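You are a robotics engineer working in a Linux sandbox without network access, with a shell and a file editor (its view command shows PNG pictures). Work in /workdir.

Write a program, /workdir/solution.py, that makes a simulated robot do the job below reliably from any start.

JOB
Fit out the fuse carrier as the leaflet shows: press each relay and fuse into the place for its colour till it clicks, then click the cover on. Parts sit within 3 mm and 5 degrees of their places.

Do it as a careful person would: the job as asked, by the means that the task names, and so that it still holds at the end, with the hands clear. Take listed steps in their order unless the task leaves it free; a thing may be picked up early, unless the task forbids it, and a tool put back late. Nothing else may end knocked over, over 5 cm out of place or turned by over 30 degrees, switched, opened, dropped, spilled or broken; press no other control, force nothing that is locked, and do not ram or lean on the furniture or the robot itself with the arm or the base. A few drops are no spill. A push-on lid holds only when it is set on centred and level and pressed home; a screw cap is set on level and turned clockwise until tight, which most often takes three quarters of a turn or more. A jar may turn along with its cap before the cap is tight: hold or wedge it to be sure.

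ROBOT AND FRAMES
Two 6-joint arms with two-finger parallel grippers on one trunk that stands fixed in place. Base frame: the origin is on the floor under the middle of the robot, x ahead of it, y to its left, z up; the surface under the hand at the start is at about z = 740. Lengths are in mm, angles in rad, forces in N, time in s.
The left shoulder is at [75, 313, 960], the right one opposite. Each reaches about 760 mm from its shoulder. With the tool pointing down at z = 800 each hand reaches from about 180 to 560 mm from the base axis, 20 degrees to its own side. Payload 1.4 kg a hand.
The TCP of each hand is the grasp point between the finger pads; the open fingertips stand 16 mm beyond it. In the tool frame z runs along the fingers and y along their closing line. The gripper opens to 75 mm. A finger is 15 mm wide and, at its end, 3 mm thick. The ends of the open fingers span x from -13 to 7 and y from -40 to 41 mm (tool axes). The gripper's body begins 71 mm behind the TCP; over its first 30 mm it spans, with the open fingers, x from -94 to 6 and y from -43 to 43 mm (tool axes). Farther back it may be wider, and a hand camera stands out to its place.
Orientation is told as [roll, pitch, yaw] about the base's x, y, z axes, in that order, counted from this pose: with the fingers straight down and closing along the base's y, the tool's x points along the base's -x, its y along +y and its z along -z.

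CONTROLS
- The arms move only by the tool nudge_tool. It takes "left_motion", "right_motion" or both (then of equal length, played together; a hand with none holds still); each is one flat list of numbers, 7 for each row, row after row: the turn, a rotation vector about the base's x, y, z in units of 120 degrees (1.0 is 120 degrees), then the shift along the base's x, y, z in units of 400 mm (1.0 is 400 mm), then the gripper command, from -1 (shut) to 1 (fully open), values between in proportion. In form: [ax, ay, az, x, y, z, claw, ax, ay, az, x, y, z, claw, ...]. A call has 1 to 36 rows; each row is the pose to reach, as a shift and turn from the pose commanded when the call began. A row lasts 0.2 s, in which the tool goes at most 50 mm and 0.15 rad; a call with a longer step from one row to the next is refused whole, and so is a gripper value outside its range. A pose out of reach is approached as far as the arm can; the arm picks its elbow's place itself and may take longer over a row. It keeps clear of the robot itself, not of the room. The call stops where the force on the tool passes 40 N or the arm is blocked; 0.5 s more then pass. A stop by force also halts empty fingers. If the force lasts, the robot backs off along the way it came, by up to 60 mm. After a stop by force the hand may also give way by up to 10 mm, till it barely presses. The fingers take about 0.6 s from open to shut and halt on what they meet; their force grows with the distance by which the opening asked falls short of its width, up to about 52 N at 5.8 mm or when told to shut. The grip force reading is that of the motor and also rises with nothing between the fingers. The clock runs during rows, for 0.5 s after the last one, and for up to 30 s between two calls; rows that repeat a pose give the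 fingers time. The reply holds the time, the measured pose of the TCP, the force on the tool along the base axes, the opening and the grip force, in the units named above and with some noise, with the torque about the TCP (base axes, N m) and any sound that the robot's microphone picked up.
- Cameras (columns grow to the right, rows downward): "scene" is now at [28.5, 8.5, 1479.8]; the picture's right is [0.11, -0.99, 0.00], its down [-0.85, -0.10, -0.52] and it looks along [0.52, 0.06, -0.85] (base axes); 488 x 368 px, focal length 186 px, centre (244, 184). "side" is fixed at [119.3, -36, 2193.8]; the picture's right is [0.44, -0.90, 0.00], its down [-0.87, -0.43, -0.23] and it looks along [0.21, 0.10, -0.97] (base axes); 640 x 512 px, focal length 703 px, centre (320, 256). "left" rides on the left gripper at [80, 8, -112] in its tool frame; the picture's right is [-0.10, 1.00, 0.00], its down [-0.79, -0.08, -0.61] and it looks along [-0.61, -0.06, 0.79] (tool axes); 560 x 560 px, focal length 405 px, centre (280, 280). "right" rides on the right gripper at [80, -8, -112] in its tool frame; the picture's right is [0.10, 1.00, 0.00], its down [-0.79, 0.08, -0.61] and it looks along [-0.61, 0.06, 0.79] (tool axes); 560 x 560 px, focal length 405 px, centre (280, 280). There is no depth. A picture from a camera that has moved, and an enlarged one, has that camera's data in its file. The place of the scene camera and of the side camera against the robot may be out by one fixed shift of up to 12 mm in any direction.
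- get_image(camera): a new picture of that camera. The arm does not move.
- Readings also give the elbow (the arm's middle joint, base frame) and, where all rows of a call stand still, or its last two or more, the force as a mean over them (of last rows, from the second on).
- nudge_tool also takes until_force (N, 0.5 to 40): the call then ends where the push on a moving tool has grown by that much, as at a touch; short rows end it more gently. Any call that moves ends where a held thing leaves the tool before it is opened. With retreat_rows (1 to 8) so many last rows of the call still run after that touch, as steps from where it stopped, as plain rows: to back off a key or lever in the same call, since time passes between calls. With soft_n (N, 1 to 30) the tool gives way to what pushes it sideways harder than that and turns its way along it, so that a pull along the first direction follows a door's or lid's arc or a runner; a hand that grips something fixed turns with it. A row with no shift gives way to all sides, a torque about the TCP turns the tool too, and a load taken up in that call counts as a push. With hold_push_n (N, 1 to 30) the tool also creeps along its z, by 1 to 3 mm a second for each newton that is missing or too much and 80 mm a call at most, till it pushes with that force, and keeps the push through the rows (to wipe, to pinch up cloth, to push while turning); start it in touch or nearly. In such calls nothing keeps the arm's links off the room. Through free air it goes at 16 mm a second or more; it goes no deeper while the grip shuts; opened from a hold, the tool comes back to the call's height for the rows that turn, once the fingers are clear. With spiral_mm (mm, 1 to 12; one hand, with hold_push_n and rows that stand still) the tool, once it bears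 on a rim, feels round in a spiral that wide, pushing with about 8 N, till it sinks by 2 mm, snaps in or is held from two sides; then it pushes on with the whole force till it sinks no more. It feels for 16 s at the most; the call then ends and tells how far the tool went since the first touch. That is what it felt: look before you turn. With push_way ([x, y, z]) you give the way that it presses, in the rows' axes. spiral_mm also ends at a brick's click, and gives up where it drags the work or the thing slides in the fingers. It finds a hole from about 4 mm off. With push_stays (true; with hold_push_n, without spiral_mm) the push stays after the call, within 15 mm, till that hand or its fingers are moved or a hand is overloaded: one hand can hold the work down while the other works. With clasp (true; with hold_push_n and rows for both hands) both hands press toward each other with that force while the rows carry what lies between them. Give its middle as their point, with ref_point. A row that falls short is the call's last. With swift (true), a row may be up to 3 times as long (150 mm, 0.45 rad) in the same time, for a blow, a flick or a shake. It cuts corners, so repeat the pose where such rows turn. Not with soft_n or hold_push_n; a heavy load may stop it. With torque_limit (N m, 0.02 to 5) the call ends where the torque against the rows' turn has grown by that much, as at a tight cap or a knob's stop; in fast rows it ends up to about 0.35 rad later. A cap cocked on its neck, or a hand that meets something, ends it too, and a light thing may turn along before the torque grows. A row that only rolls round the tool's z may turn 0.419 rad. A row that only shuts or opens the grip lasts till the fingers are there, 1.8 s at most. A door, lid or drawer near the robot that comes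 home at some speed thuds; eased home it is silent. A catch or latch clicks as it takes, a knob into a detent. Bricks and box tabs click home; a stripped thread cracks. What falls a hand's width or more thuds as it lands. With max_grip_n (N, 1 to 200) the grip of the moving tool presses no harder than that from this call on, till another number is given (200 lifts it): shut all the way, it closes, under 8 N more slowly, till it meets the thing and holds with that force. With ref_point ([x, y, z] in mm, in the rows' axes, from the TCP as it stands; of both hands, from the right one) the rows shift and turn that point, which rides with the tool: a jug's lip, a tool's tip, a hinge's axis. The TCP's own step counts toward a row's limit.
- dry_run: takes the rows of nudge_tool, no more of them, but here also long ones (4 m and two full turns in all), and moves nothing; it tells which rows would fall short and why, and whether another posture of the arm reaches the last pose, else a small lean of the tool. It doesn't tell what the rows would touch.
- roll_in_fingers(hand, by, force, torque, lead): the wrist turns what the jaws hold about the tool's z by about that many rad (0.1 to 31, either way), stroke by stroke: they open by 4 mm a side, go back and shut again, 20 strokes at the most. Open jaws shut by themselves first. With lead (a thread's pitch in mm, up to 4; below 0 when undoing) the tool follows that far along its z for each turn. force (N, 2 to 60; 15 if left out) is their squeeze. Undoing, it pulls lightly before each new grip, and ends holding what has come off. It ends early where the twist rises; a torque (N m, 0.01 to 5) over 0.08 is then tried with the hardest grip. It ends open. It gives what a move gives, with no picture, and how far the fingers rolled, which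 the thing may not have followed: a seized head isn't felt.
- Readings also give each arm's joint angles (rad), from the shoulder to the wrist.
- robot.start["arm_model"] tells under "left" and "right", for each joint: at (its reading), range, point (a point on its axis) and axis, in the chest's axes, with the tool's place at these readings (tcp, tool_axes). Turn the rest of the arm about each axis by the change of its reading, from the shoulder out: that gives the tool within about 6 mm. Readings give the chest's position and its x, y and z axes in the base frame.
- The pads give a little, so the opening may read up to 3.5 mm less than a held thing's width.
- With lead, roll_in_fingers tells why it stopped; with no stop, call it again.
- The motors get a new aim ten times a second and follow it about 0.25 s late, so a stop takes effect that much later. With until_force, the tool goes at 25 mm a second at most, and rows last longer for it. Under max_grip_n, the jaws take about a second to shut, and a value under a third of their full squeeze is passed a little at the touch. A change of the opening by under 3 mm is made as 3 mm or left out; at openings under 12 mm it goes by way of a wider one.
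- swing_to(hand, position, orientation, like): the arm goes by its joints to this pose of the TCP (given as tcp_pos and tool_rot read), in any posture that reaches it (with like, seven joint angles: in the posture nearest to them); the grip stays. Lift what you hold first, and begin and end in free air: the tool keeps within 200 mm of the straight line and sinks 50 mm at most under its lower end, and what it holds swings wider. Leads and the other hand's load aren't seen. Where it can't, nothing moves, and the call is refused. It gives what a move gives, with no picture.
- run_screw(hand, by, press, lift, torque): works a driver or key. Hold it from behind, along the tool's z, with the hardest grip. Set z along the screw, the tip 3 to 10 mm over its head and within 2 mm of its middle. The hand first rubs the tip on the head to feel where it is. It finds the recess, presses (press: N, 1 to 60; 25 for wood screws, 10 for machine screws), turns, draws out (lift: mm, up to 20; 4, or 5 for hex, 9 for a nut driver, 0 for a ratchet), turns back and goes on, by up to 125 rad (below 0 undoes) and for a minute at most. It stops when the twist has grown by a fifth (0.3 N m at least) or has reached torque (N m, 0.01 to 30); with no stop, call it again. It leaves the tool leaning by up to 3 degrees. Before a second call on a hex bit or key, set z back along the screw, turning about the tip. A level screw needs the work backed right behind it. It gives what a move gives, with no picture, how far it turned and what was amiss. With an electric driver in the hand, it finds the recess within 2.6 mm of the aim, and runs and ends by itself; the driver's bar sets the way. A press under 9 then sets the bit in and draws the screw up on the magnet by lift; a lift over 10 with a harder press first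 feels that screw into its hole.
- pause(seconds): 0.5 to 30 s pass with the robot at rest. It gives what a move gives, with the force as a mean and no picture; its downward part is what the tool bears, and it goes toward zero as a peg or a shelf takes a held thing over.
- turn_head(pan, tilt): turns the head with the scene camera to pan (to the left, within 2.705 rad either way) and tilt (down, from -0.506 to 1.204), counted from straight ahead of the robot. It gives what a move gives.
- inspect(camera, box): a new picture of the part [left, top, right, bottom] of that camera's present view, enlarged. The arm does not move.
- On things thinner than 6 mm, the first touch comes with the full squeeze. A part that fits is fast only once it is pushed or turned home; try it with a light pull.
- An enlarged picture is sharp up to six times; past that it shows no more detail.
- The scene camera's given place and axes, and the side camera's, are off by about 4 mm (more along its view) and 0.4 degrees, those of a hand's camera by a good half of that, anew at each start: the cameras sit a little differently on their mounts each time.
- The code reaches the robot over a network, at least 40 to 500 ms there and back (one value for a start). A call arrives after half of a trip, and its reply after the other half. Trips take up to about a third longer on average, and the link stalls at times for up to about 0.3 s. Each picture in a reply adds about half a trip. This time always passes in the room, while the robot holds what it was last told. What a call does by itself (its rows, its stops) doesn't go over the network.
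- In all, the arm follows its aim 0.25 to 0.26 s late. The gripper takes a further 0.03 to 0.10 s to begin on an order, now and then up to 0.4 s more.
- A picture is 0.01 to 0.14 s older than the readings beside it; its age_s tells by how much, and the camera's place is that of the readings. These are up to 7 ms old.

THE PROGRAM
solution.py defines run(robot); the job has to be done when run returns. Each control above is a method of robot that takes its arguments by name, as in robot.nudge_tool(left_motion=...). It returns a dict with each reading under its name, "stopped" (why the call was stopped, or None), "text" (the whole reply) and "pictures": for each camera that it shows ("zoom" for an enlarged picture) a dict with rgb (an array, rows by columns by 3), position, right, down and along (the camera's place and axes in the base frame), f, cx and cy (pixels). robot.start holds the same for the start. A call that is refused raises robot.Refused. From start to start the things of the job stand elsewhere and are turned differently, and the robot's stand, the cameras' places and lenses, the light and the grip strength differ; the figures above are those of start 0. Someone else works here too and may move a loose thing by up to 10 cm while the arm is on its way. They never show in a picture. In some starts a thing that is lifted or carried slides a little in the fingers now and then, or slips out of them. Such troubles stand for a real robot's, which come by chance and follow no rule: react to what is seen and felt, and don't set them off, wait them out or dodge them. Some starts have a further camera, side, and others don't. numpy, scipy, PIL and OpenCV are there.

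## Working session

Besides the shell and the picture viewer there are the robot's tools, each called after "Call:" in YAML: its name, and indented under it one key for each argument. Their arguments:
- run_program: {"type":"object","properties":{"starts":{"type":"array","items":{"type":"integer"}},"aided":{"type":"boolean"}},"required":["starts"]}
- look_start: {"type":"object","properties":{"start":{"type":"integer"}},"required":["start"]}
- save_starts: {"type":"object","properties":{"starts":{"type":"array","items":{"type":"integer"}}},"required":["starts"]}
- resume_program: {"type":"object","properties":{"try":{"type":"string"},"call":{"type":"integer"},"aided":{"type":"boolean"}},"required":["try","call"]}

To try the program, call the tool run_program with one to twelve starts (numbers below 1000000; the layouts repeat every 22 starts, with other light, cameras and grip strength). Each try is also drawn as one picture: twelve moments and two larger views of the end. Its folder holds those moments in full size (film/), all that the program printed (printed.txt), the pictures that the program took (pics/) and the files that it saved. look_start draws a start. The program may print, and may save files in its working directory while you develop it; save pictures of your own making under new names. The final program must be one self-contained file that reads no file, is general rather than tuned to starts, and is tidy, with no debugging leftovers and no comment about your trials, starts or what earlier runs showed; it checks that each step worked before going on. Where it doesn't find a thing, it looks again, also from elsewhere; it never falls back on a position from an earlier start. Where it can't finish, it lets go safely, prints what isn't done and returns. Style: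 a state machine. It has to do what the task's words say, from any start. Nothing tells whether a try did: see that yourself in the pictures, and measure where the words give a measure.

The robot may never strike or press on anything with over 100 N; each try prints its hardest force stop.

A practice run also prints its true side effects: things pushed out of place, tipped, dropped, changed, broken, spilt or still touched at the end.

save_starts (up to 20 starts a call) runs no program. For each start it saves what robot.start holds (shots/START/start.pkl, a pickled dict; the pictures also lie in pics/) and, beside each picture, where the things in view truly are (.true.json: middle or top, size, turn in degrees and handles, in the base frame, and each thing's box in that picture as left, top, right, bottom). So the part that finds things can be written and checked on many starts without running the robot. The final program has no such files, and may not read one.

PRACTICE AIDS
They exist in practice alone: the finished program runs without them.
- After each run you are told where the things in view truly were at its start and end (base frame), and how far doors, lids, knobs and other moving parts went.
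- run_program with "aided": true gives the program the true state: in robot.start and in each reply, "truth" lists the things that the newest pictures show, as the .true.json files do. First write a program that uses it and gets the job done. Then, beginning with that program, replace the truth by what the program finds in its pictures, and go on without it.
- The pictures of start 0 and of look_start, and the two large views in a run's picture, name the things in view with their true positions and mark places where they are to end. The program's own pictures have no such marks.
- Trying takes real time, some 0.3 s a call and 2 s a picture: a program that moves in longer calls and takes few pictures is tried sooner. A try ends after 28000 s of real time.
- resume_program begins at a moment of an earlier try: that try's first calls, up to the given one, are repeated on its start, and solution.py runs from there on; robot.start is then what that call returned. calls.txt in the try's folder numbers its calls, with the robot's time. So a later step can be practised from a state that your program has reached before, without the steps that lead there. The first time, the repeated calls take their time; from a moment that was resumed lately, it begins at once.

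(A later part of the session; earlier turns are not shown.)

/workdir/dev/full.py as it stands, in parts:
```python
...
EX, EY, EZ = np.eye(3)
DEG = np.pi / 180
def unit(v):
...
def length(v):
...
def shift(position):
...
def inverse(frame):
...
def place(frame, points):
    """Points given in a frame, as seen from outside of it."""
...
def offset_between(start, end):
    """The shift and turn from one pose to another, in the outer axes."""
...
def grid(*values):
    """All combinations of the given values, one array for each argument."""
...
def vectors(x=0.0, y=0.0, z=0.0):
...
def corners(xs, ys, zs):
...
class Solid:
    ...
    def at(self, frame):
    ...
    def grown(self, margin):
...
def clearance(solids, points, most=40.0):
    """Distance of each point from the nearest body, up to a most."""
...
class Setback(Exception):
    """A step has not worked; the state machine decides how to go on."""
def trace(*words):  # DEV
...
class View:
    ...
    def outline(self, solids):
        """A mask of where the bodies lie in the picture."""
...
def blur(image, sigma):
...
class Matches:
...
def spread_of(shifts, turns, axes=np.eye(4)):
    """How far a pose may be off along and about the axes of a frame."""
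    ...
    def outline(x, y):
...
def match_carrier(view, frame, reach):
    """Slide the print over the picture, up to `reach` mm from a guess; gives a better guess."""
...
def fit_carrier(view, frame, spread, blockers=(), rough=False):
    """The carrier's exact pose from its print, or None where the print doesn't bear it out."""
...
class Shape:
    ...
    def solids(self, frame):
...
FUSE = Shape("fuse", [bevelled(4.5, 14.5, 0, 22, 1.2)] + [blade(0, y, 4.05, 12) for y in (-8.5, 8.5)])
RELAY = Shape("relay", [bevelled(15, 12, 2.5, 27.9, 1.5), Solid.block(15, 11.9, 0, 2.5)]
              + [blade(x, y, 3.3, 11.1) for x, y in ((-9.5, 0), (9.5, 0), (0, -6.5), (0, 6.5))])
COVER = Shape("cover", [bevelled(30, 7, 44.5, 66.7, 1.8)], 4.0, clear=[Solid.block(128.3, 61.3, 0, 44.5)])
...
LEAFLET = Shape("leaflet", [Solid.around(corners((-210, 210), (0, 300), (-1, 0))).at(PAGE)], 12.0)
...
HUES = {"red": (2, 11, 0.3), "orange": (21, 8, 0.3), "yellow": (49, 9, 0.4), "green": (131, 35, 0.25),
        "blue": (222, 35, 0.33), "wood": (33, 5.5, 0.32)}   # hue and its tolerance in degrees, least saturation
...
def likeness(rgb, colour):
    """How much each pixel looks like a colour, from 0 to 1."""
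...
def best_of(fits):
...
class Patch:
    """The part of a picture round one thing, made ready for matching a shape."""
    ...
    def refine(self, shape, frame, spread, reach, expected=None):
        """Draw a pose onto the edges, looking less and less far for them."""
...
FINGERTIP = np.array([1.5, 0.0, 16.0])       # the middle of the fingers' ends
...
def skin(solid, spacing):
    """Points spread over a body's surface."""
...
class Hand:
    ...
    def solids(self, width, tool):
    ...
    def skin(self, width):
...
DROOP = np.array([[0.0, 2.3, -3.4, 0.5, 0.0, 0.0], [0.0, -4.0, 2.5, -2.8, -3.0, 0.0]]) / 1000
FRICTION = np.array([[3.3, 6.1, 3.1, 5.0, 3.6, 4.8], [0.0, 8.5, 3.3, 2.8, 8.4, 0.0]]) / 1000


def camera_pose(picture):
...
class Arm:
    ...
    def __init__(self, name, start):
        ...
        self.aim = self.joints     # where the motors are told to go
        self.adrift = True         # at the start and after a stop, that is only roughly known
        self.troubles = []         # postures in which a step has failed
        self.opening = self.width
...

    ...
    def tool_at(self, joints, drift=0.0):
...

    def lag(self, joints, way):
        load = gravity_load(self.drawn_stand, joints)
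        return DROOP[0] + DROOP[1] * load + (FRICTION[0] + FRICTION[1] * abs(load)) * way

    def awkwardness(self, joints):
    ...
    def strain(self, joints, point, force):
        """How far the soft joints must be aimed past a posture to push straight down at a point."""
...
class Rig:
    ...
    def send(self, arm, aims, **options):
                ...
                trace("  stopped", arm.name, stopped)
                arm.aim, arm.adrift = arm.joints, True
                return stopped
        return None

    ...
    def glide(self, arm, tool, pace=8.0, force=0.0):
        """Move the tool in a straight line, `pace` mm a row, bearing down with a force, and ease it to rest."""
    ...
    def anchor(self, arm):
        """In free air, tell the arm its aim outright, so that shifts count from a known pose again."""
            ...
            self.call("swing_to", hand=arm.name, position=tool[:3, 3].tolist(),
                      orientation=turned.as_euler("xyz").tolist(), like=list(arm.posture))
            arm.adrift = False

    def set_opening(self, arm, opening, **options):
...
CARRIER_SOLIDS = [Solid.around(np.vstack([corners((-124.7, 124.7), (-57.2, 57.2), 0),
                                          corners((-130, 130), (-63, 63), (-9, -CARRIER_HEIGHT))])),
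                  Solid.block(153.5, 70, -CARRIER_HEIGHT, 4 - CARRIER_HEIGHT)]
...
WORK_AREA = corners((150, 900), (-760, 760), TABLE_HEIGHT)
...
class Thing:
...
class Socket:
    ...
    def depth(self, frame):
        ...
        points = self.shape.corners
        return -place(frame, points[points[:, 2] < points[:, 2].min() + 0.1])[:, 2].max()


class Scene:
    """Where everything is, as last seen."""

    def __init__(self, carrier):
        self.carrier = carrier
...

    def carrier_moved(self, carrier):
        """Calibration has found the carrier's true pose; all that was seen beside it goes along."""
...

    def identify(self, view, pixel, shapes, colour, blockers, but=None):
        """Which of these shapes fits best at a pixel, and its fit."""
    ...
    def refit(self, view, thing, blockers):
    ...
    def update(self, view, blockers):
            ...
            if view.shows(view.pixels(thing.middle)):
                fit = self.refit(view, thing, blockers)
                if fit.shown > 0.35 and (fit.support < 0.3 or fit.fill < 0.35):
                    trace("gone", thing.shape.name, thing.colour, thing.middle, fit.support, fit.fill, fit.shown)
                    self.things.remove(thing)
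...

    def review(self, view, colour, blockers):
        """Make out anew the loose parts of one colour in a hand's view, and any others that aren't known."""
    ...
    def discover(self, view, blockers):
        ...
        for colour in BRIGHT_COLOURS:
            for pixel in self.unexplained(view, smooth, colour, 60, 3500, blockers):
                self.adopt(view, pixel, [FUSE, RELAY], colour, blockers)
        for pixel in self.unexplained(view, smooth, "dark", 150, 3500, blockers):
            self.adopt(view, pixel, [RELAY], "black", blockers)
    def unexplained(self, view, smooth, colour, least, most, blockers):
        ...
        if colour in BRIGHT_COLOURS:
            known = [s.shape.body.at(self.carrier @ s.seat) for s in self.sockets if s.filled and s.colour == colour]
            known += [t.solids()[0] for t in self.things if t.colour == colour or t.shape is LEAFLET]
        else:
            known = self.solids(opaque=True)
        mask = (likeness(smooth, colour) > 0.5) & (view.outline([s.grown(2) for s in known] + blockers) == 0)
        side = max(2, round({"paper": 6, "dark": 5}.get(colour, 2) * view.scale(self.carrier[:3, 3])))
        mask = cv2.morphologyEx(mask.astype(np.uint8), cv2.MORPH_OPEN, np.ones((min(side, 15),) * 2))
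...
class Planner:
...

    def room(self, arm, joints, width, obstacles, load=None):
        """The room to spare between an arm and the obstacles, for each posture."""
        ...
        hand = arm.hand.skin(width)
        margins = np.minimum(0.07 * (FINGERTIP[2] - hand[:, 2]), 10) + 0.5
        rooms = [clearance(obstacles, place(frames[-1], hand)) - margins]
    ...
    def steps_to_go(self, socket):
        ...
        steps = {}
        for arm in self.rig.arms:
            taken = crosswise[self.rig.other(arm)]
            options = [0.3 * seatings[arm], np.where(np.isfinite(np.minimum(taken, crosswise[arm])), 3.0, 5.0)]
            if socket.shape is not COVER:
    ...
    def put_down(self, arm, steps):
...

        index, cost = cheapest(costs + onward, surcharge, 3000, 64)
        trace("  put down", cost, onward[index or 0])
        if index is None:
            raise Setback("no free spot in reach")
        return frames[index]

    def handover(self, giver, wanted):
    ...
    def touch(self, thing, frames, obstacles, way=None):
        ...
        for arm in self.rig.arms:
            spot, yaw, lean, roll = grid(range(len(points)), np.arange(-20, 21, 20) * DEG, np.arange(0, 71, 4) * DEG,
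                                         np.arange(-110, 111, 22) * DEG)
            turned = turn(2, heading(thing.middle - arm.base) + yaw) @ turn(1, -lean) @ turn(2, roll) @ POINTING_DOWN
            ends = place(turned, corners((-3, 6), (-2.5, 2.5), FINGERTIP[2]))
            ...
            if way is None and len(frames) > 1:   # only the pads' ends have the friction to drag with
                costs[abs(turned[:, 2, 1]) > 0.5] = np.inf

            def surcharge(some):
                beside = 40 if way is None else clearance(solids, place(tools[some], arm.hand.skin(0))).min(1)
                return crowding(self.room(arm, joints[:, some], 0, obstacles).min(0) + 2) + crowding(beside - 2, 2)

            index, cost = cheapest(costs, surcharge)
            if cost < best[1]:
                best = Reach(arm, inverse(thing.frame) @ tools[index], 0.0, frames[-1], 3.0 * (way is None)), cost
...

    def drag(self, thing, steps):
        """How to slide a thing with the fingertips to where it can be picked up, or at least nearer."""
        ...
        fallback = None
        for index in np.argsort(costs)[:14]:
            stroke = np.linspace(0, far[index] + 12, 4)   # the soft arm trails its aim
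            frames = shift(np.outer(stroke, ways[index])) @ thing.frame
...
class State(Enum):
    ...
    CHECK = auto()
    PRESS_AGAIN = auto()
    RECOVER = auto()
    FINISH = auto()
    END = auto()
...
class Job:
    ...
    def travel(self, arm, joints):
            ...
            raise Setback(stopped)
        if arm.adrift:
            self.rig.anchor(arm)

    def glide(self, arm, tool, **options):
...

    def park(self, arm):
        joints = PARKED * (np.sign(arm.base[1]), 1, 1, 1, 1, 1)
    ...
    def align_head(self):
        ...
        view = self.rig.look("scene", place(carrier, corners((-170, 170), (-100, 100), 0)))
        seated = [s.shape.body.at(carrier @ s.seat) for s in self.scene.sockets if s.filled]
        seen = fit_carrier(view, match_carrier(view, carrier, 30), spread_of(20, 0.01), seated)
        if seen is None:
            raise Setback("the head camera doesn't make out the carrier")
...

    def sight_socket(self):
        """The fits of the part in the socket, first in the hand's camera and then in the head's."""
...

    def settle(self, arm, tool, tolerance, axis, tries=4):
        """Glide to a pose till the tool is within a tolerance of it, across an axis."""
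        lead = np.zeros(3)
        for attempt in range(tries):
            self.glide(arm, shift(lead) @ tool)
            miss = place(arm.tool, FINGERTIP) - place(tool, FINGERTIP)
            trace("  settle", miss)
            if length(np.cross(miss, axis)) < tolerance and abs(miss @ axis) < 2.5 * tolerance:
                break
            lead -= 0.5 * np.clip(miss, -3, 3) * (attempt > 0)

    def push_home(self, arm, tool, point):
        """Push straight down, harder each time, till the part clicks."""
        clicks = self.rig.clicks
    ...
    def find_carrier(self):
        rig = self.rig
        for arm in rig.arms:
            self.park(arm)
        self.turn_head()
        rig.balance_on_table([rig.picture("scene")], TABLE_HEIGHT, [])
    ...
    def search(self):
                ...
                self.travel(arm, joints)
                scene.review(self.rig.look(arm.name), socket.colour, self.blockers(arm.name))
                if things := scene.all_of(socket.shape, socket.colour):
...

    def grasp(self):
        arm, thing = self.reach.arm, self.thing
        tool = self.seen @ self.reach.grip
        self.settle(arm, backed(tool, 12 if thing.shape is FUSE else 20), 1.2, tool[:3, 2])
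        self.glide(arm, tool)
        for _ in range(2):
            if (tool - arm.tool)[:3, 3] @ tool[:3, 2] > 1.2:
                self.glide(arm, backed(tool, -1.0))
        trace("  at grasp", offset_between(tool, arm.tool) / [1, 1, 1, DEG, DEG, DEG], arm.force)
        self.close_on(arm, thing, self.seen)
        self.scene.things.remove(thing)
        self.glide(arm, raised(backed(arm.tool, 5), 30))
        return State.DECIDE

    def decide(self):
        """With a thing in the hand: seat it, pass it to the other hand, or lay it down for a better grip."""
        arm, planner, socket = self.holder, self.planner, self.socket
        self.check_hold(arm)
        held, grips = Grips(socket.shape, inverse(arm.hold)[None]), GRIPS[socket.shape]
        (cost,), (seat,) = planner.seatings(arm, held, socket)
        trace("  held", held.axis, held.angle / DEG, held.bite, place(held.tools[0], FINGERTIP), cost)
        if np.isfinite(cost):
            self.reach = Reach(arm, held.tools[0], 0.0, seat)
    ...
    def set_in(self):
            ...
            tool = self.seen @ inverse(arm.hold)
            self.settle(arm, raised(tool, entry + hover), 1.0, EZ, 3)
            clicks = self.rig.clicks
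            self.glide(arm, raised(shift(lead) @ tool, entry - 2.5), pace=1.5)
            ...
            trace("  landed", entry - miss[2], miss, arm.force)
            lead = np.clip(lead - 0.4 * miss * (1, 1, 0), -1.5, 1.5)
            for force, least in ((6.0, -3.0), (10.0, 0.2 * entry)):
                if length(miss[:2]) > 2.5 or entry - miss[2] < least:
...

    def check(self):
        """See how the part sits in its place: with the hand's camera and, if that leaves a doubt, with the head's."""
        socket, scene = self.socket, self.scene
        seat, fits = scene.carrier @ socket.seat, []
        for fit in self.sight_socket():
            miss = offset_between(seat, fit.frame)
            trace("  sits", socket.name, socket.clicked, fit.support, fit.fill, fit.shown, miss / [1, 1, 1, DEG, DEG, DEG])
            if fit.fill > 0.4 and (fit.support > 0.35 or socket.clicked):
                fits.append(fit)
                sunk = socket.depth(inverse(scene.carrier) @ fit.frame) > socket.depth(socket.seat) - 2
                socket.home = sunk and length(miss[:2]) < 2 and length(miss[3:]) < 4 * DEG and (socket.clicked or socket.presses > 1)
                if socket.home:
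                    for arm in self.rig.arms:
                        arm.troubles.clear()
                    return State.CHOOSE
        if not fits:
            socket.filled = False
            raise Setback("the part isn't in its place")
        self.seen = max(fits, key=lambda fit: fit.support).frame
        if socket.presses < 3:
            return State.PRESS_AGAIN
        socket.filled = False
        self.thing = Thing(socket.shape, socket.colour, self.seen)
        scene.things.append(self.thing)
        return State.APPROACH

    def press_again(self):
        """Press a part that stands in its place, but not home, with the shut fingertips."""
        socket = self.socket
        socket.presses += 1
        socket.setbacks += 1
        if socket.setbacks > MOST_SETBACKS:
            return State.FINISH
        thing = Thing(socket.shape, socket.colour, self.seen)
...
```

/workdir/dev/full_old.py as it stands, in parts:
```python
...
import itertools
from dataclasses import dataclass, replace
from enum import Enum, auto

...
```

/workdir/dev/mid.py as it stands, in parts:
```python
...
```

```bash
cd /workdir && cp dev/full.py dev/full_025.py && grep -n "def clearance" -A22 src/a_geometry.py && head -30 src/a_geometry.py && cat dev/snap.py
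```

```text
155:def clearance(solids, points, most=40.0):
156-    """Distance of each point from the nearest body, up to a most."""
157-    flat = points.reshape(-1, 3)
158-    out = np.full(len(flat), float(most))
159-    low, high = flat.min(0, initial=np.inf), flat.max(0, initial=-np.inf)
160-    for solid in solids:
161-        start, end = solid.corners.min(0) - most, solid.corners.max(0) + most
162-        if (start < high).all() and (end > low).all():
163-            near = np.flatnonzero(flat[:, 2] < end[2])
164-            near = near[((flat[near] > start) & (flat[near] < end)).all(1)]
165-            out[near] = np.minimum(out[near], solid.distance(flat[near]))
166-    return out.reshape(points.shape[:-1])
167-
168-
169-class Setback(Exception):
170-    """A step has not worked; the state machine decides how to go on."""
171-
172-
173-def trace(*words):  # DEV
174-    pass  # DEV
"""Fit out a fuse carrier with two arms: relays, then fuses, then the cover.

The print on the carrier serves as the target on which both arms and the head
camera are calibrated. A part that lies on its side is picked up by one hand
and taken over from its top by the other, which sets it into its place under
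the eye of its own camera and presses it home.

Lengths are in mm and angles in rad. A pose is a 4 x 4 matrix.
"""
import contextlib
import itertools
from dataclasses import dataclass
from enum import Enum, auto

import cv2
import numpy as np
from scipy.optimize import least_squares
from scipy.spatial import ConvexHull
from scipy.spatial.distance import cdist
from scipy.spatial.transform import Rotation

# ---------------------------------------------------------------- geometry

EX, EY, EZ = np.eye(3)
DEG = np.pi / 180


def unit(v):
    return v / np.maximum(np.linalg.norm(v, axis=-1, keepdims=True), 1e-12)


import pickle as _pk
def _named(G):
    d = {k: v for k, v in G.items() if isinstance(v, (type, G['Shape'])) and not k.startswith('_') and (not isinstance(v, type) or v.__module__ == G['Job'].__module__)}
    d.update({f'RACK{i}': r for i, r in enumerate(G['RACKS'])}); d.update({f'State.{s.name}': s for s in G['State']})
    return d
def save_job(path, job, G):
    ids = {id(v): k for k, v in _named(G).items()}; ids[id(job.rig.robot)] = 'robot'
    def make(cls): pass
    class P(_pk.Pickler):
        def persistent_id(self, o):
            if id(o) in ids: return ids[id(o)]
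            if isinstance(o, np.ndarray) and o.ndim == 3 and o.shape[2] == 3 and o.size > 3e5:
                return ('img', o.dtype.str, cv2.imencode('.jpg', np.clip(o * .8, 0, 255).astype(np.uint8), [cv2.IMWRITE_JPEG_QUALITY, 60])[1].tobytes())
    P(open(path, 'wb')).dump(job)
def load_job(path, robot, G):
    named = _named(G); named['robot'] = robot
    class U(_pk.Unpickler):
        def persistent_load(self, k):
            if isinstance(k, tuple): return np.clip(cv2.imdecode(np.frombuffer(k[2], np.uint8), 1) * 1.25, 0, 255).astype(k[1])
            return named[k]
    return U(open(path, 'rb')).load()
```

```bash
cd /workdir && python - <<'E'
import re,glob,numpy as np
np.set_printoptions(precision=2,suppress=True)
for run in sorted(glob.glob('runs/025*')):
    D={}; st=None; first=False
    for l in open(run+'/log.txt'):
        w=l.split()
        if len(w)>5 and w[3]=='STATE': st=(w[4],w[5][0]); first=True
        elif len(w)>3 and w[3]=='settle' and first:
            first=False; D.setdefault(st,[]).append(np.array(re.findall(r'\[(.*?)\]',l)[0].split(),float))
    print(run,{k:(np.median(v,0)) for k,v in D.items() if k[0]=='SET_IN'})
E
```

```text
runs/025_start10 {('SET_IN', 'K'): array([-1.84,  0.46, -1.16]), ('SET_IN', 'F'): array([-0.72,  1.65, -1.01]), ('SET_IN', 'c'): array([-1.23,  3.53, -5.88])}
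runs/025_start5 {('SET_IN', 'K'): array([-1.02, -0.22, -0.92]), ('SET_IN', 'F'): array([-0.53, -0.06,  0.13]), ('SET_IN', 'c'): array([-0.68, -3.57, -5.53])}
runs/025_start6 {('SET_IN', 'K'): array([-0.96, -0.67, -0.65]), ('SET_IN', 'F'): array([ 0.14,  0.13, -0.83])}
runs/025_start9 {('SET_IN', 'K'): array([ 0.3 , -0.72, -1.11]), ('SET_IN', 'F'): array([ 0.01,  0.8 , -0.42]), ('SET_IN', 'c'): array([-3.4 , -0.48, -6.59])}
```

```bash
cd /workdir && cat > dev/e1.py <<'E'
from rep import *
rep("from dataclasses import dataclass\n","from dataclasses import dataclass, replace\n")
# payload
rep('''FRICTION = np.array([[3.3, 6.1, 3.1, 5.0, 3.6, 4.8], [0.0, 8.5, 3.3, 2.8, 8.4, 0.0]]) / 1000
''','''FRICTION = np.array([[3.3, 6.1, 3.1, 5.0, 3.6, 4.8], [0.0, 8.5, 3.3, 2.8, 8.4, 0.0]]) / 1000
WEIGHTS = {FUSE: 0.05, RELAY: 0.2, COVER: 1.5}   # N
''')
rep('''        return DROOP[0] + DROOP[1] * load + (FRICTION[0] + FRICTION[1] * abs(load)) * way
''','''        lag = DROOP[0] + DROOP[1] * load + (FRICTION[0] + FRICTION[1] * abs(load)) * way
        if self.part:
            middles = place(self.tool_at(joints) @ self.hold, self.part.shape.corners.mean(0))
            lag -= [self.strain(posture, middle, WEIGHTS[self.part.shape]) for posture, middle in zip(joints, middles)]
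        return lag
''')
rep('''    def lag(self, joints, way):
''','''    def lag(self, joints, way):
        """How far the joints stay short of their aims in each of these postures."""
''')
# anchor
rep('''        self.adrift = True         # at the start and after a stop, that is only roughly known
''','')
rep("                arm.aim, arm.adrift = arm.joints, True\n","                arm.aim = arm.joints\n")
rep('''like=list(arm.posture))
            arm.adrift = False
''','''like=list(arm.posture))
''')
rep('''        if arm.adrift:
            self.rig.anchor(arm)
''','''        self.rig.anchor(arm)
''')
redef('def settle(self','''
    def settle(self, arm, tool, tolerance, axis, tries=4):
        """Glide to a pose till the tool is within a tolerance of it, across an axis; gives the lead that this took."""
        lead = np.zeros(3)
        for attempt in range(tries):
            self.glide(arm, shift(lead) @ tool)
            miss = place(arm.tool, FINGERTIP) - place(tool, FINGERTIP)
            trace("  settle", miss)
            if length(np.cross(miss, axis)) < tolerance and abs(miss @ axis) < 2.5 * tolerance:
                break
            lead -= 0.5 * np.clip(miss, -3, 3) * (attempt > 0)
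        return lead
''')
redef('def grasp(self','''
    def grasp(self):
        arm, thing = self.reach.arm, self.thing
        tool = self.seen @ self.reach.grip
        lead = self.settle(arm, backed(tool, 12 if thing.shape is FUSE else 20), 1.2, tool[:3, 2])
        for beyond in (0, 1, 1):
            self.glide(arm, backed(shift(0.6 * lead) @ tool, -beyond))
            if (short := (tool - arm.tool)[:3, 3] @ tool[:3, 2]) < 1.2:
                break
        trace("  at grasp", offset_between(tool, arm.tool) / [1, 1, 1, DEG, DEG, DEG], arm.force, short)
        if short > (3.5 if thing.shape is FUSE else 6):
            raise Setback("the fingers don't get down round the thing")
        self.close_on(arm, thing, self.seen)
        self.scene.things.remove(thing)
        tool = arm.tool
        self.glide(arm, raised(backed(tool, 5), 30))
        if (arm.tool - tool)[2, 3] < 10:
            self.glide(arm, tool)
            self.let_go(arm)
            raise Setback("the thing doesn't come up")
        return State.DECIDE
''')
# seated parts
rep('''    def identify(self, view, pixel''','''    def without_seated(self, view, colour):
        """A view with the seated parts of a colour blanked out, so that they aren't taken for loose ones."""
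        bodies = self.seated(colour)
        if colour not in HUES or not bodies:
            return view
        coloured = (likeness(blur(view.rgb, 1), colour) > 0.3) * view.outline([body.grown(12) for body in bodies])
        labels = cv2.connectedComponents(coloured)[1]
        blank = coloured * np.isin(labels, labels[view.outline(bodies) > 0])
        return replace(view, free=1 - cv2.dilate(blank, np.ones((5, 5))))

    def identify(self, view, pixel''')
rep('''    def carrier_moved(self''','''    def seated(self, colour=None):
        return [s.shape.body.at(self.carrier @ s.seat) for s in self.sockets if s.filled and colour in (None, s.colour)]

    def carrier_moved(self''')
rep('''        seated = [s.shape.body.at(carrier @ s.seat) for s in self.scene.sockets if s.filled]
        seen = fit_carrier(view, match_carrier(view, carrier, 30), spread_of(20, 0.01), seated)
''','''        seen = fit_carrier(view, match_carrier(view, carrier, 30), spread_of(20, 0.01), self.scene.seated())
''')
rep('''        fit = self.refit(view, thing, blockers)
        shown = fit.shown
''','''        view = self.without_seated(view, thing.colour)
        fit = self.refit(view, thing, blockers)
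        shown = fit.shown
''')
rep('''            for pixel in self.unexplained(view, smooth, colour, 60, 3500, blockers):
                self.adopt(view, pixel, [FUSE, RELAY], colour, blockers)
''','''            rest = self.without_seated(view, colour)
            for pixel in self.unexplained(rest, smooth, colour, 60, 3500, blockers):
                self.adopt(rest, pixel, [FUSE, RELAY], colour, blockers)
''')
rep('''            known = [s.shape.body.at(self.carrier @ s.seat) for s in self.sockets if s.filled and s.colour == colour]
            known += [t.solids()[0] for t in self.things if t.colour == colour or t.shape is LEAFLET]
''','''            known = self.seated(colour) + [t.solids()[0] for t in self.things if t.colour == colour or t.shape is LEAFLET]
''')
rep('''        side = max(2, round({"paper"''','''        mask &= view.free is None or view.free > 0
        side = max(2, round({"paper"''')
# review
redef('def sight_socket(self','''
    def sight_socket(self, socket, arm=None):
        """The fit of the part in a socket, in a hand's camera or else the head's; None if the carrier isn't made out."""
        scene, shape, seat = self.scene, socket.shape, self.scene.carrier @ socket.seat
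        camera, carrier = (arm.name, self.sight_carrier(arm)) if arm else ("scene", scene.carrier)
        if carrier is None:
            return None
        if not arm:
            self.park(*self.rig.arms)
        view = self.look_at(camera, shape, carrier @ socket.seat, 14)
        view.frame = scene.carrier @ inverse(carrier) @ view.frame
        others = [] if shape is COVER else scene.solids(socket, opaque=True)[len(CARRIER_SOLIDS):]
        patch = Patch(view, place(seat, shape.middle), shape.radius + 14, socket.colour, self.blockers(camera) + others, 250)
        spread = spread_of((0.5, 0.5, 3), 0.04) if arm else spread_of((0.05, 0.05, 3), 0.03)
        fit = best_of(patch.refine(shape, raised(seat, height), spread, 2.0) for height in (0, 3, 6, 9))
        trace("  sits", socket.name, socket.clicked, fit.support, fit.fill, fit.shown, offset_between(seat, fit.frame) / [1, 1, 1, DEG, DEG, DEG])
        return fit
''')
redef('def park(self','''
    def park(self, *arms):
        for arm in arms:
            joints = PARKED * (np.sign(arm.base[1]), 1, 1, 1, 1, 1)
            if np.abs(arm.joints - joints).max() > 0.06:
                self.travel(arm, joints)
''')
rep('''        for arm in self.rig.arms:
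            self.park(arm)
''','''        self.park(*self.rig.arms)
''',2)
rep('''        for arm in rig.arms:
            self.park(arm)
''','''        self.park(*rig.arms)
''')
rep('''        return -place(frame, points[points[:, 2] < points[:, 2].min() + 0.1])[:, 2].max()
''','''        return -place(frame, points[points[:, 2] < points[:, 2].min() + 0.1])[:, 2].max()

    def holds(self, frame):
        """Whether a pose in the carrier's frame is that of a part that is home."""
        miss = offset_between(self.seat, frame)
        return self.depth(frame) > self.depth(self.seat) - 2 and length(miss[:2]) < 2 and length(miss[3:]) < 4 * DEG
''')
redef('def check(self','''
    def check(self):
        """See how the part sits in its place: with the hand's camera and, if that leaves a doubt, with the head's."""
        socket, scene, fits = self.socket, self.scene, []
        for arm in [None] if socket.shape is COVER else [self.reach.arm, None]:
            fit = self.sight_socket(socket, arm)
            if fit and fit.fill > 0.4 and (fit.support > 0.35 or socket.clicked):
                fits.append(fit)
                socket.home = socket.holds(inverse(scene.carrier) @ fit.frame) and (socket.clicked or socket.presses > 1)
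                if socket.home:
                    for each in self.rig.arms:
                        each.troubles.clear()
                    return State.REVIEW if sum(not s.home for s in scene.sockets) == 1 else State.CHOOSE
        if not fits:
            socket.filled = False
            raise Setback("the part isn't in its place")
        self.seen = max(fits, key=lambda fit: fit.support).frame
        if socket.presses < 3:
            return State.PRESS_AGAIN
        socket.filled = False
        self.thing = Thing(socket.shape, socket.colour, self.seen)
        scene.things.append(self.thing)
        return State.APPROACH

    def review(self):
        """Before the cover goes on, see that all the parts are still home."""
        for socket in self.scene.sockets[:-1]:
            fit = self.sight_socket(socket)
            if not socket.holds(inverse(self.scene.carrier) @ fit.frame) and socket.presses < 2:
                self.socket, self.seen, socket.home = socket, fit.frame, False
                return State.PRESS_AGAIN if fit.fill > 0.4 else State.CHECK
        return State.CHOOSE
''')
rep('''    PRESS_AGAIN = auto()
''','''    PRESS_AGAIN = auto()
    REVIEW = auto()
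''')
rep("def review(self, view, colour, blockers)","def rediscover(self, view, colour, blockers)")
rep("scene.review(","scene.rediscover(")
# put down
rep('''        index, cost = cheapest(costs + onward, surcharge, 3000, 64)
        trace("  put down", cost, onward[index or 0])
        if index is None:
            raise Setback("no free spot in reach")
        return frames[index]
''','''        options = []
        while len(options) < 8 and (choice := cheapest(costs + onward, surcharge, 3000, 64))[0] is not None:
            index, cost = choice
            excess = min(self.pick(thing, steps, frames[index], 100)[1], 9) - onward[index]
            trace("  put down", cost, onward[index], excess)
            options.append((cost + excess, index))
            if excess < 1.3:
                break
            costs[length(spots[spot] - spots[spot[index]]) < 50] = np.inf
        if not options:
            raise Setback("no free spot in reach")
        return frames[min(options)[1]]
''')
# touch
rep('''            spot, yaw, lean, roll = grid(range(len(points)), np.arange(-20, 21, 20) * DEG, np.arange(0, 71, 4) * DEG,
                                         np.arange(-110, 111, 22) * DEG)
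''','''            spot, yaw, lean, roll = grid(range(len(points)), np.arange(-40, 41, 10) * DEG, np.arange(0, 73, 4) * DEG,
                                         np.arange(-105, 106, 15) * DEG)
''')
rep('''                costs[abs(turned[:, 2, 1]) > 0.5] = np.inf
''','''                costs[(abs(turned[:, 2, :2]) > 0.52).any(1)] = np.inf
''')
rep('''                beside = 40 if way is None else clearance(solids, place(tools[some], arm.hand.skin(0))).min(1)
                return crowding(self.room(arm, joints[:, some], 0, obstacles).min(0) + 2) + crowding(beside - 2, 2)

            index, cost = cheapest(costs, surcharge)
''','''                room = clearance([] if way is None else solids, place(tools[some], arm.hand.skin(0))).min(1) - 2
                for postures in joints[:, some]:
                    clear = room > 0
                    room[clear] = np.minimum(room[clear], self.room(arm, postures[clear], 0, obstacles) + 2)
                return crowding(room)

            index, cost = cheapest(np.where(costs < best[1], costs, np.inf), surcharge, 800, 32)
''')
rep('''        for index in np.argsort(costs)[:14]:
''','''        for rank, index in enumerate(np.argsort(costs)[:40]):
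            if fallback and rank >= 14:
                break
''')
E
cd dev && python e1.py && cd .. && python build.py lib && cd dev && cat > u4.py <<'E'
from off import *
for c in ('1352_APPROACH','0551_APPROACH'):
  job=lj('025_start6',c); sc=job.scene; pl=job.planner; th=job.thing
  steps=pl.steps_to_go(job.socket)
  for k in range(8):
    t=time.time(); p=pl.pick(th,steps)
    if p[0]: print('pick',p[1],th.middle); break
    r=pl.drag(th,steps)
    print(th.middle,r and (r.arm.name,r.force,(r.frame-th.frame)[:3,3],(th.frame@r.grip)[2,:3]),time.time()-t)
    if not r: break
    m=(r.frame-th.frame)[:3,3]; th.frame=shift(m-12*unit(m))@th.frame
E
python u4.py
```

```text
[703.43 -18.38 744.28] None 43.64172601699829
[715.75  83.77 744.28] ('left', 0.0, array([-36.77,  36.77,   0.  ]), array([-0.19,  0.72, -0.67])) 6.561051368713379
[687.46 112.05 744.28] ('left', 3.0, array([ 0., 52.,  0.]), array([-0.49,  0.49, -0.72])) 1.3589904308319092
[687.46 152.05 744.28] ('left', 3.0, array([-13.46, -50.23,   0.  ]), array([-0.49,  0.49, -0.72])) 1.4029865264892578
[677.11 113.42 744.28] ('left', 3.0, array([13.46, 50.23,  0.  ]), array([-0.49,  0.49, -0.72])) 1.3428244590759277
[687.46 152.05 744.28] ('left', 3.0, array([-13.46, -50.23,   0.  ]), array([-0.49,  0.49, -0.72])) 1.4010789394378662
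[677.11 113.42 744.28] ('left', 3.0, array([13.46, 50.23,  0.  ]), array([-0.49,  0.49, -0.72])) 1.3361515998840332
[687.46 152.05 744.28] ('left', 3.0, array([-13.46, -50.23,   0.  ]), array([-0.49,  0.49, -0.72])) 1.3891494274139404
[677.11 113.42 744.28] ('left', 3.0, array([13.46, 50.23,  0.  ]), array([-0.49,  0.49, -0.72])) 1.244260311126709
```

```bash
cd /workdir && cat > dev/e2.py <<'E'
from rep import *
rep("def room(self, arm, joints, width, obstacles, load=None):","def room(self, arm, joints, width, obstacles, load=None, caution=1.0):")
rep("margins = np.minimum(0.07 * (FINGERTIP[2] - hand[:, 2]), 10) + 0.5","margins = caution * (np.minimum(0.07 * (FINGERTIP[2] - hand[:, 2]), 10) + 0.5)")
rep("self.room(arm, postures[clear], 0, obstacles) + 2)\n                return crowding(room)","self.room(arm, postures[clear], 0, obstacles, caution=0.4) + 1)\n                return 2 * crowding(room, 8)")
rep("place(tools[some], arm.hand.skin(0))).min(1) - 2\n","place(tools[some], arm.hand.skin(0))).min(1) * 3 - 4\n")
rep("from scipy.optimize import","from scipy.ndimage import grey_erosion, map_coordinates\nfrom scipy.optimize import")
redef('def drag(self, thing, steps)','''
    def way_out(self, thing, spots):
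        """How far a thing would have to slide from each of these spots, round the others, to lie free and near."""
        cell, corner = 10.0, WORK_AREA.min(0)
        xs, ys = (np.arange(0, span, cell) for span in np.ptp(WORK_AREA[:, :2], axis=0))
        cells = corner + vectors(*np.meshgrid(xs, ys, indexing="ij"), 3)
        gaps = clearance(self.scene.solids(thing), cells, 110) - min(0.6 * thing.shape.radius, 65)
        away = np.min([length((cells - arm.base)[..., :2]) for arm in self.rig.arms], 0)
        toll = cell * (20 * np.exp(-np.maximum(gaps, 0) / 6) + np.exp((away - 680) / 30))
        to_go = np.where((gaps > 35) & (away < 540), 0, 1e4)
        for _ in range(60):
            to_go = np.minimum(to_go, grey_erosion(to_go, structure=-cell * np.hypot(*np.mgrid[-1:2, -1:2])) + toll)
        return map_coordinates(to_go, (spots - corner)[:, :2].T / cell, order=1, mode="nearest")

    def drag(self, thing, steps):
        """How to slide a thing with the fingertips to where it can be picked up, or at least nearer to there."""
        solids, obstacles = self.scene.solids(thing), self.scene.obstacles(thing)
        points = place(thing.frame, LOAD_SKIN[thing.shape])
        tight = min(clearance(solids, points).min() - 1.5, 2)
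        angle, far = grid(np.arange(24) * np.pi / 12, (20, 40, 80, 130))
        ways = vectors(np.cos(angle), np.sin(angle))
        moves = ways * far[:, None]
        gaps = clearance(solids, points + (np.linspace(0, 1, 12)[:, None, None] * moves)[..., None, :]).min(-1)
        to_go = self.way_out(thing, thing.middle + np.vstack([moves, np.zeros(3)]))
        costs = to_go[:-1] / 100 + abs(far - 40) / 200 - gaps[-1] / 40 + 3 * (gaps.min(0) < tight)
        fallback = None
        for rank, index in enumerate(k for k in np.argsort(costs) if to_go[k] < to_go[-1] + 5):
            if fallback and rank >= 14:
                break
            stroke = np.linspace(0, far[index] + 12, 4)   # the soft arm trails its aim
            frames = shift(np.outer(stroke, ways[index])) @ thing.frame
            reach = self.touch(thing, frames, obstacles) or self.touch(thing, frames, obstacles, ways[index])
            if reach and self.pick(thing, steps, shift(moves[index]) @ thing.frame, 60)[0]:
                return reach
            fallback = fallback or reach
        return fallback
''')
E
cd dev && python e2.py && cd .. && python build.py lib && cd dev && python u4.py
```

```text
[703.43 -18.38 744.28] ('right', 0.0, array([ -36.75, -137.16,    0.  ]), array([-0.59, -0.59, -0.56])) 13.034290790557861
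[ 669.78 -143.95  744.28] ('right', 3.0, array([ -36.75, -137.16,    0.  ]), array([-0.29,  0.51, -0.81])) 0.21319103240966797
pick 4.021876861121491 [ 636.14 -269.52  744.28]
[715.75  83.77 744.28] ('left', 0.0, array([  0., 142.,   0.]), array([-0.56,  0.56, -0.62])) 7.720208168029785
[715.75 213.77 744.28] ('left', 3.0, array([-100.41,  100.41,    0.  ]), array([-0.49,  0.49, -0.72])) 1.061706304550171
[623.82 305.69 744.28] ('left', 3.0, array([-45.03,  26.  ,   0.  ]), array([-0.2 , -0.35, -0.91])) 0.12321925163269043
pick 2.6800278374219726 [589.18 325.69 744.28]
```

```bash
cd /workdir && cat > dev/e3.py <<'E'
from rep import *
rep("across an axis; gives the lead that this took.","across an axis; gives a lead to go on with.")
rep("        return lead\n","        return 0.6 * lead\n")
rep("shift(0.6 * lead)","shift(lead)")
rep('''        lead = np.zeros(3)
        for _ in range(6):''','''        bias = np.zeros(3)
        for _ in range(6):''')
rep("            self.settle(arm, raised(tool, entry + hover), 1.0, EZ, 3)\n","            lead = (self.settle(arm, raised(tool, entry + hover), 1.0, EZ, 3) - bias) * (1, 1, 0)\n")
rep("            lead = np.clip(lead - 0.4 * miss * (1, 1, 0), -1.5, 1.5)\n","            bias = np.clip(bias + 0.3 * miss, -1.2, 1.2)\n")
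E
cd dev && python e3.py; cd ..; grep -n -E "found fuse orange|found relay blue" runs/025_start9/log.txt runs/025_start6/log.txt | cut -c1-150; awk '{c=substr($1,2)+0} c>=511 && c<=528' runs/025_start9/log.txt | grep -v TEXT | cut -c1-140;  awk '{c=substr($1,2)+0} c>=413 && c<=436' runs/025_start6/log.txt | grep -v TEXT | cut -c1-140
```

```text
runs/025_start9/log.txt:12:c24 v5 15s   found fuse orange [356.51 209.78 744.5 ] 75.78 0.74 0.98 1.00
runs/025_start9/log.txt:13:c24 v5 17s   found fuse orange [592.05 220.6 744.5 ] 72.12 0.77 0.98 1.00
runs/025_start9/log.txt:19:c24 v5 23s   found relay blue [333.47 -1.55 752. ] 83.29 0.78 0.70 1.00
runs/025_start9/log.txt:462:c527 v136 639s   found fuse orange [387.53 263.63 744.81] 74.42 0.73 0.98 1.00
runs/025_start6/log.txt:12:c24 v5 19s   found fuse orange [354.79 -3.88 744.5 ] 73.39 0.71 0.98 1.00
runs/025_start6/log.txt:13:c24 v5 20s   found fuse orange [398.39 85.27 744.5 ] 80.83 0.78 0.96 1.00
runs/025_start6/log.txt:23:c24 v5 34s   found relay blue [216.04 356.52 766.3 ] 56.80 0.58 0.93 0.29
runs/025_start6/log.txt:452:c433 v102 554s   found relay blue [ 615.76 -223.25 753.09] 86.66 0.70 0.78 0.98
c511 v133 629s STATE APPROACH F4 t=773
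c511 v133 629s   reach left orange [350.57 206.01 744.81] 41.00 [90.]
c511 v133 629s   path left 1 -5.80
c513 v134 632s   examined 0.00 0.00 0.45 0.00
c513 v134 632s SETBACK the thing isn't where it was
c513 v134 632s STATE RECOVER F4 t=781
c513 v134 632s STATE CHOOSE F4 t=781
c513 v134 632s   path left 1 -11.50
c527 v136 639s   found fuse orange [387.53 263.63 744.81] 74.42 0.73 0.98 1.00
c527 v136 640s STATE APPROACH F4 t=786
c527 v136 640s   reach left orange [387.53 263.63 744.81] 41.00 [105.]
c527 v136 640s   path left 1 -4.75
c413 v97 533s STATE APPROACH K4 t=698
c413 v97 533s   reach left blue [218.75 349.29 766.08] 42.00 [30.]
c413 v97 533s   path left 1 -4.00
c415 v98 535s   examined -10.19 0.14 0.14 0.28
c415 v98 535s SETBACK the thing isn't where it was
c415 v98 535s STATE RECOVER K4 t=704
c415 v98 536s STATE CHOOSE K4 t=704
c415 v98 536s   path left 1 -11.50
c429 v100 543s   no fuse orange [ 420.3 -381.23 764.28] 7.48 0.41 0.80 1.00
c429 v100 545s   no fuse orange [ 407.03 -434.97 768.23] 9.77 0.46 0.75 0.97
c429 v100 545s   no relay black [194.86 291.92 754.78] -13.54 0.11 0.52 0.70
c429 v100 546s   no relay black [ 443.27 -261.66 764.68] 8.58 0.47 0.45 1.00
c429 v100 546s STATE SEARCH K4 t=708
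c429 v100 546s   path right 1 -11.50
c431 v101 551s   path right 1 -11.50
c433 v102 554s   found relay blue [ 615.76 -223.25 753.09] 86.66 0.70 0.78 0.98
c433 v102 554s   found fuse blue [ 650.97 -164.08 744.28] 79.00 0.78 0.93 1.00
c433 v102 554s STATE APPROACH K4 t=723
c433 v102 554s   reach right blue [ 615.76 -223.25 753.09] 42.00 [-120.]
c433 v102 554s   path right 2 -4.00
c435 v103 557s   examined 29.69 0.73 0.46 0.80
c435 v103 557s   seen 0.73 0.46 0.80 [ 0.25 -0.02 -1.3 -0.44 3.35 -0.88] -2.10
c435 v103 557s STATE GRASP K4 t=730
c436 v103 558s   settle [-1.29 -0.09 -0.52]
```

```bash
cd /workdir && sed -i "s/RECOVER='',/RECOVER='',REVIEW='V',/" dev/sm && python build.py lib && python build.py dev/mid.py && du -sh runs; df -h /workdir | tail -1
```

```text
3.9G	runs
/dev/vda        252G  5.5G   76G   7% /
```

Call:
run_program:
  starts: [0,1,2,3]
  aided: true

```text
start 0: the program ran to its end; ended at 2249 s after 1332 calls; force stops 0; side effects: none; picture: runs/026_start0/film.png
truly, at the start (base frame, mm): blade fuse middle [445.0, 295.0, 751.0], turned 104.0 degrees; blade fuse middle [477.0, 526.0, 744.0], turned 159.0 degrees; blade fuse middle [332.0, 5.0, 744.0], turned 164.0 degrees; blade fuse middle [349.0, 92.0, 744.0], turned -167.0 degrees; blade fuse middle [269.0, 159.0, 744.0], turned -129.0 degrees; blade fuse middle [545.0, 375.0, 744.0], turned -118.0 degrees; blade fuse middle [594.0, 163.0, 744.0], turned 179.0 degrees; blade fuse middle [502.0, 310.0, 750.0], turned 17.0 degrees; relay middle [464.0, -360.0, 752.0], turned 56.0 degrees; relay middle [549.0, -68.0, 752.0], turned 77.0 degrees; relay middle [381.0, -81.0, 752.0], turned -24.0 degrees; relay middle [617.0, 99.0, 752.0], turned 123.0 degrees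; fuse cover middle [733.0, -187.0, 773.0], turned 15.0 degrees; fuse rack middle [380.0, 396.0, 750.0], turned -76.0 degrees; relay rack middle [487.0, -164.0, 750.0], turned -76.0 degrees
truly, at the end (base frame, mm): blade fuse middle [456.0, 94.0, 785.0], turned -76.0 degrees; blade fuse middle [428.0, 202.0, 785.0], turned -76.0 degrees; blade fuse middle [435.0, 175.0, 785.0], turned -76.0 degrees; blade fuse middle [442.0, 148.0, 785.0], turned -76.0 degrees; blade fuse middle [450.0, 121.0, 785.0], turned 104.0 degrees; blade fuse middle [422.0, 230.0, 785.0], turned -76.0 degrees; blade fuse middle [463.0, 67.0, 785.0], turned -76.0 degrees; blade fuse middle [470.0, 40.0, 785.0], turned -76.0 degrees; relay middle [504.0, 121.0, 789.0], turned -75.0 degrees; relay middle [490.0, 175.0, 789.0], turned -76.0 degrees; relay middle [476.0, 229.0, 789.0], turned 104.0 degrees; relay middle [518.0, 66.0, 789.0], turned 105.0 degrees; fuse cover middle [471.0, 141.0, 806.0], turned 104.0 degrees; fuse rack middle [380.0, 396.0, 750.0], turned -76.0 degrees
Done: all relays and fuses and the cover are home.

start 1: the program ran to its end; ended at 1705 s after 990 calls; force stops 0; side effects: none; picture: runs/026_start1/film.png
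truly, at the start (base frame, mm): blade fuse middle [392.0, 106.0, 744.0], turned 13.0 degrees; blade fuse middle [228.0, 147.0, 744.0], turned 1.0 degrees; blade fuse middle [622.0, 140.0, 744.0], turned 83.0 degrees; blade fuse middle [493.0, 127.0, 749.0], turned 94.0 degrees; blade fuse middle [604.0, 347.0, 744.0], turned 148.0 degrees; blade fuse middle [582.0, 221.0, 744.0], turned 167.0 degrees; blade fuse middle [378.0, 378.0, 744.0], turned 175.0 degrees; blade fuse middle [382.0, 29.0, 744.0], turned 162.0 degrees; relay middle [636.0, -53.0, 752.0], turned 152.0 degrees; relay middle [321.0, -326.0, 752.0], turned 86.0 degrees; relay middle [288.0, -185.0, 752.0], turned -61.0 degrees; relay middle [418.0, -341.0, 752.0], turned 54.0 degrees; fuse cover middle [652.0, -286.0, 773.0], turned -1.0 degrees; fuse rack middle [472.0, 235.0, 750.0], turned -86.0 degrees; relay rack middle [476.0, -337.0, 750.0], turned -86.0 degrees
truly, at the end (base frame, mm): blade fuse middle [483.0, 63.0, 785.0], turned 94.0 degrees; blade fuse middle [485.0, 35.0, 785.0], turned 94.0 degrees; blade fuse middle [487.0, 7.0, 785.0], turned 94.0 degrees; blade fuse middle [495.0, -105.0, 785.0], turned 94.0 degrees; blade fuse middle [491.0, -49.0, 785.0], turned -86.0 degrees; blade fuse middle [493.0, -77.0, 785.0], turned 94.0 degrees; blade fuse middle [489.0, -21.0, 785.0], turned -86.0 degrees; blade fuse middle [497.0, -133.0, 785.0], turned 94.0 degrees; relay middle [545.0, -59.0, 789.0], turned -86.0 degrees; relay middle [541.0, -3.0, 789.0], turned -86.0 degrees; relay middle [537.0, 53.0, 789.0], turned 94.0 degrees; relay middle [548.0, -115.0, 789.0], turned 94.0 degrees; fuse cover middle [516.0, -33.0, 806.0], turned 94.0 degrees
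Done: all relays and fuses and the cover are home.

start 2: the program ran to its end; ended at 1800 s after 1236 calls; force stops 0; side effects: none; picture: runs/026_start2/film.png
truly, at the start (base frame, mm): blade fuse middle [557.0, 598.0, 744.0], turned -22.0 degrees; blade fuse middle [229.0, 336.0, 744.0], turned -147.0 degrees; blade fuse middle [569.0, 384.0, 744.0], turned -17.0 degrees; blade fuse middle [341.0, 358.0, 744.0], turned 71.0 degrees; blade fuse middle [589.0, 296.0, 744.0], turned 93.0 degrees; blade fuse middle [569.0, 491.0, 744.0], turned -158.0 degrees; blade fuse middle [415.0, 335.0, 750.0], turned 85.0 degrees; blade fuse middle [290.0, 169.0, 744.0], turned 12.0 degrees; relay middle [255.0, -121.0, 752.0], turned 146.0 degrees; relay middle [557.0, -70.0, 752.0], turned -85.0 degrees; relay middle [346.0, 112.0, 752.0], turned -92.0 degrees; relay middle [598.0, 161.0, 752.0], turned 155.0 degrees; fuse cover middle [702.0, -185.0, 773.0], turned -179.0 degrees; fuse rack middle [424.0, 459.0, 750.0], turned -85.0 degrees; relay rack middle [444.0, -111.0, 750.0], turned -85.0 degrees
truly, at the end (base frame, mm): blade fuse middle [453.0, 149.0, 785.0], turned -85.0 degrees; blade fuse middle [458.0, 93.0, 785.0], turned -85.0 degrees; blade fuse middle [445.0, 232.0, 785.0], turned -85.0 degrees; blade fuse middle [448.0, 204.0, 785.0], turned -85.0 degrees; blade fuse middle [450.0, 177.0, 785.0], turned -85.0 degrees; blade fuse middle [440.0, 288.0, 785.0], turned -85.0 degrees; blade fuse middle [455.0, 121.0, 785.0], turned -85.0 degrees; blade fuse middle [442.0, 260.0, 785.0], turned -85.0 degrees; relay middle [504.0, 168.0, 789.0], turned 95.0 degrees; relay middle [499.0, 223.0, 789.0], turned 95.0 degrees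; relay middle [493.0, 279.0, 789.0], turned 96.0 degrees; relay middle [510.0, 112.0, 789.0], turned 95.0 degrees; fuse cover middle [783.0, -224.0, 773.0], turned 180.0 degrees; fuse rack middle [424.0, 459.0, 750.0], turned -85.0 degrees
Not done: cover

start 3: the program ran to its end; ended at 637 s after 443 calls; force stops 0; side effects: none; picture: runs/026_start3/film.png
truly, at the start (base frame, mm): blade fuse middle [366.0, 216.0, 747.0], turned -167.0 degrees; blade fuse middle [261.0, 152.0, 744.0], turned -121.0 degrees; blade fuse middle [550.0, 166.0, 748.0], turned 13.0 degrees; blade fuse middle [289.0, 394.0, 744.0], turned -10.0 degrees; blade fuse middle [348.0, 154.0, 744.0], turned 86.0 degrees; blade fuse middle [295.0, 253.0, 744.0], turned 172.0 degrees; blade fuse middle [559.0, 278.0, 744.0], turned 20.0 degrees; blade fuse middle [498.0, 494.0, 744.0], turned -55.0 degrees; relay middle [320.0, -3.0, 752.0], turned -71.0 degrees; relay middle [392.0, -215.0, 752.0], turned 170.0 degrees; relay middle [751.0, -75.0, 752.0], turned 108.0 degrees; relay middle [319.0, 84.0, 752.0], turned 72.0 degrees; fuse cover middle [692.0, -224.0, 773.0], turned 173.0 degrees; fuse rack middle [390.0, 385.0, 750.0], turned -77.0 degrees; relay rack middle [479.0, -179.0, 750.0], turned -77.0 degrees; leaflet middle [752.0, 238.0, 873.0], turned -83.0 degrees
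truly, at the end (base frame, mm): blade fuse middle [366.0, 216.0, 747.0], turned -167.0 degrees; blade fuse middle [261.0, 152.0, 744.0], turned -121.0 degrees; blade fuse middle [550.0, 166.0, 748.0], turned 13.0 degrees; blade fuse middle [289.0, 394.0, 744.0], turned -10.0 degrees; blade fuse middle [348.0, 154.0, 744.0], turned 86.0 degrees; blade fuse middle [295.0, 253.0, 744.0], turned 172.0 degrees; blade fuse middle [559.0, 278.0, 744.0], turned 20.0 degrees; blade fuse middle [498.0, 494.0, 744.0], turned -55.0 degrees; relay middle [481.0, 215.0, 789.0], turned 103.0 degrees; relay middle [493.0, 160.0, 789.0], turned 103.0 degrees; relay middle [795.0, -176.0, 752.0], turned 141.0 degrees; relay middle [518.0, 51.0, 789.0], turned 103.0 degrees; fuse cover middle [673.0, -331.0, 773.0], turned 168.0 degrees; fuse rack middle [390.0, 385.0, 750.0], turned -77.0 degrees
Not done: K3, F1, F2, F3, F4, F5, F6, F7, F8, cover
```

```bash
cd /workdir && dev/sm 026 | cut -c1-1100
```

```text
026_start0  K1@117:agHs.pc K2@177:agPagHs.pc K3@249:agPagH<stopped in row>[c274 stopped in row 28 (right hand): the held thing lef]agHs.pc K4@346:?a[c414 the thing isn't where it was]?[c505 no blue relay is to be seen]?[c596 =]?agPagHs.pc F1@704:agPagHs.pc F2@776:agPagHs.pc F3@852:agHs.pc F4@909:agPagHs.pc F5@985:agHs.pc F6@1043:agHs....pc F7@1121:agPagHs.pc F8@1199:agPagHs.pcV cover@1286:agPags.pc$ 1516s
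026_start1  K1@117:agHs.pc K2@168:agPagHs..pc K3@243:agPagH[c274 the taking hand doesn't make out the part]Hs.pc K4@325:a[c328 the thing isn't where it was]agPagHs.pc F1@417:agHs.pc F2@471:agHs.pc F3@529:aDaDagHs.pc F4@640:agHs.pc F5@693:agHs.pc F6@748:agHs....pc F7@829:agHs.pc F8@885:agPagHs.pcV cover@962:ags.pc$ 1173s
026_start2  K1@120:agHs.pc K2@175:agHs.pc K3@231:agPagHs.pc K4@299:aDaDagPagHs.pc F1@414:agPagHs.pc F2@488:agPagHs.pc F3@561:agPagHs.pc F4@632:agPagHs.pc F5@703:aDagPagHs.pc F6@797:agPagHs.pc F7@869:?[c942 no orange fuse is to be seen]?aDagPagHs.pc F8@1066:agPagHs.pcV cover@1145:a[c1145 the thing is out of reach]a[c1158 =]a[c1171 =]a[c1184 =]a[c1197 =]a[c1210 =]a[c1223 =]a[c1236 =]$ 1312s
026_start3  K1@123:agHs.pc K2@180:agHs.pc K3@235:aDaDa[c291 the thing is out of reach]a[c307 =]a[c323 =] K4@339:agHs.pc K3@395:a[c395 =]a[c411 =]a[c427 =]a[c443 =]$ 529s
```

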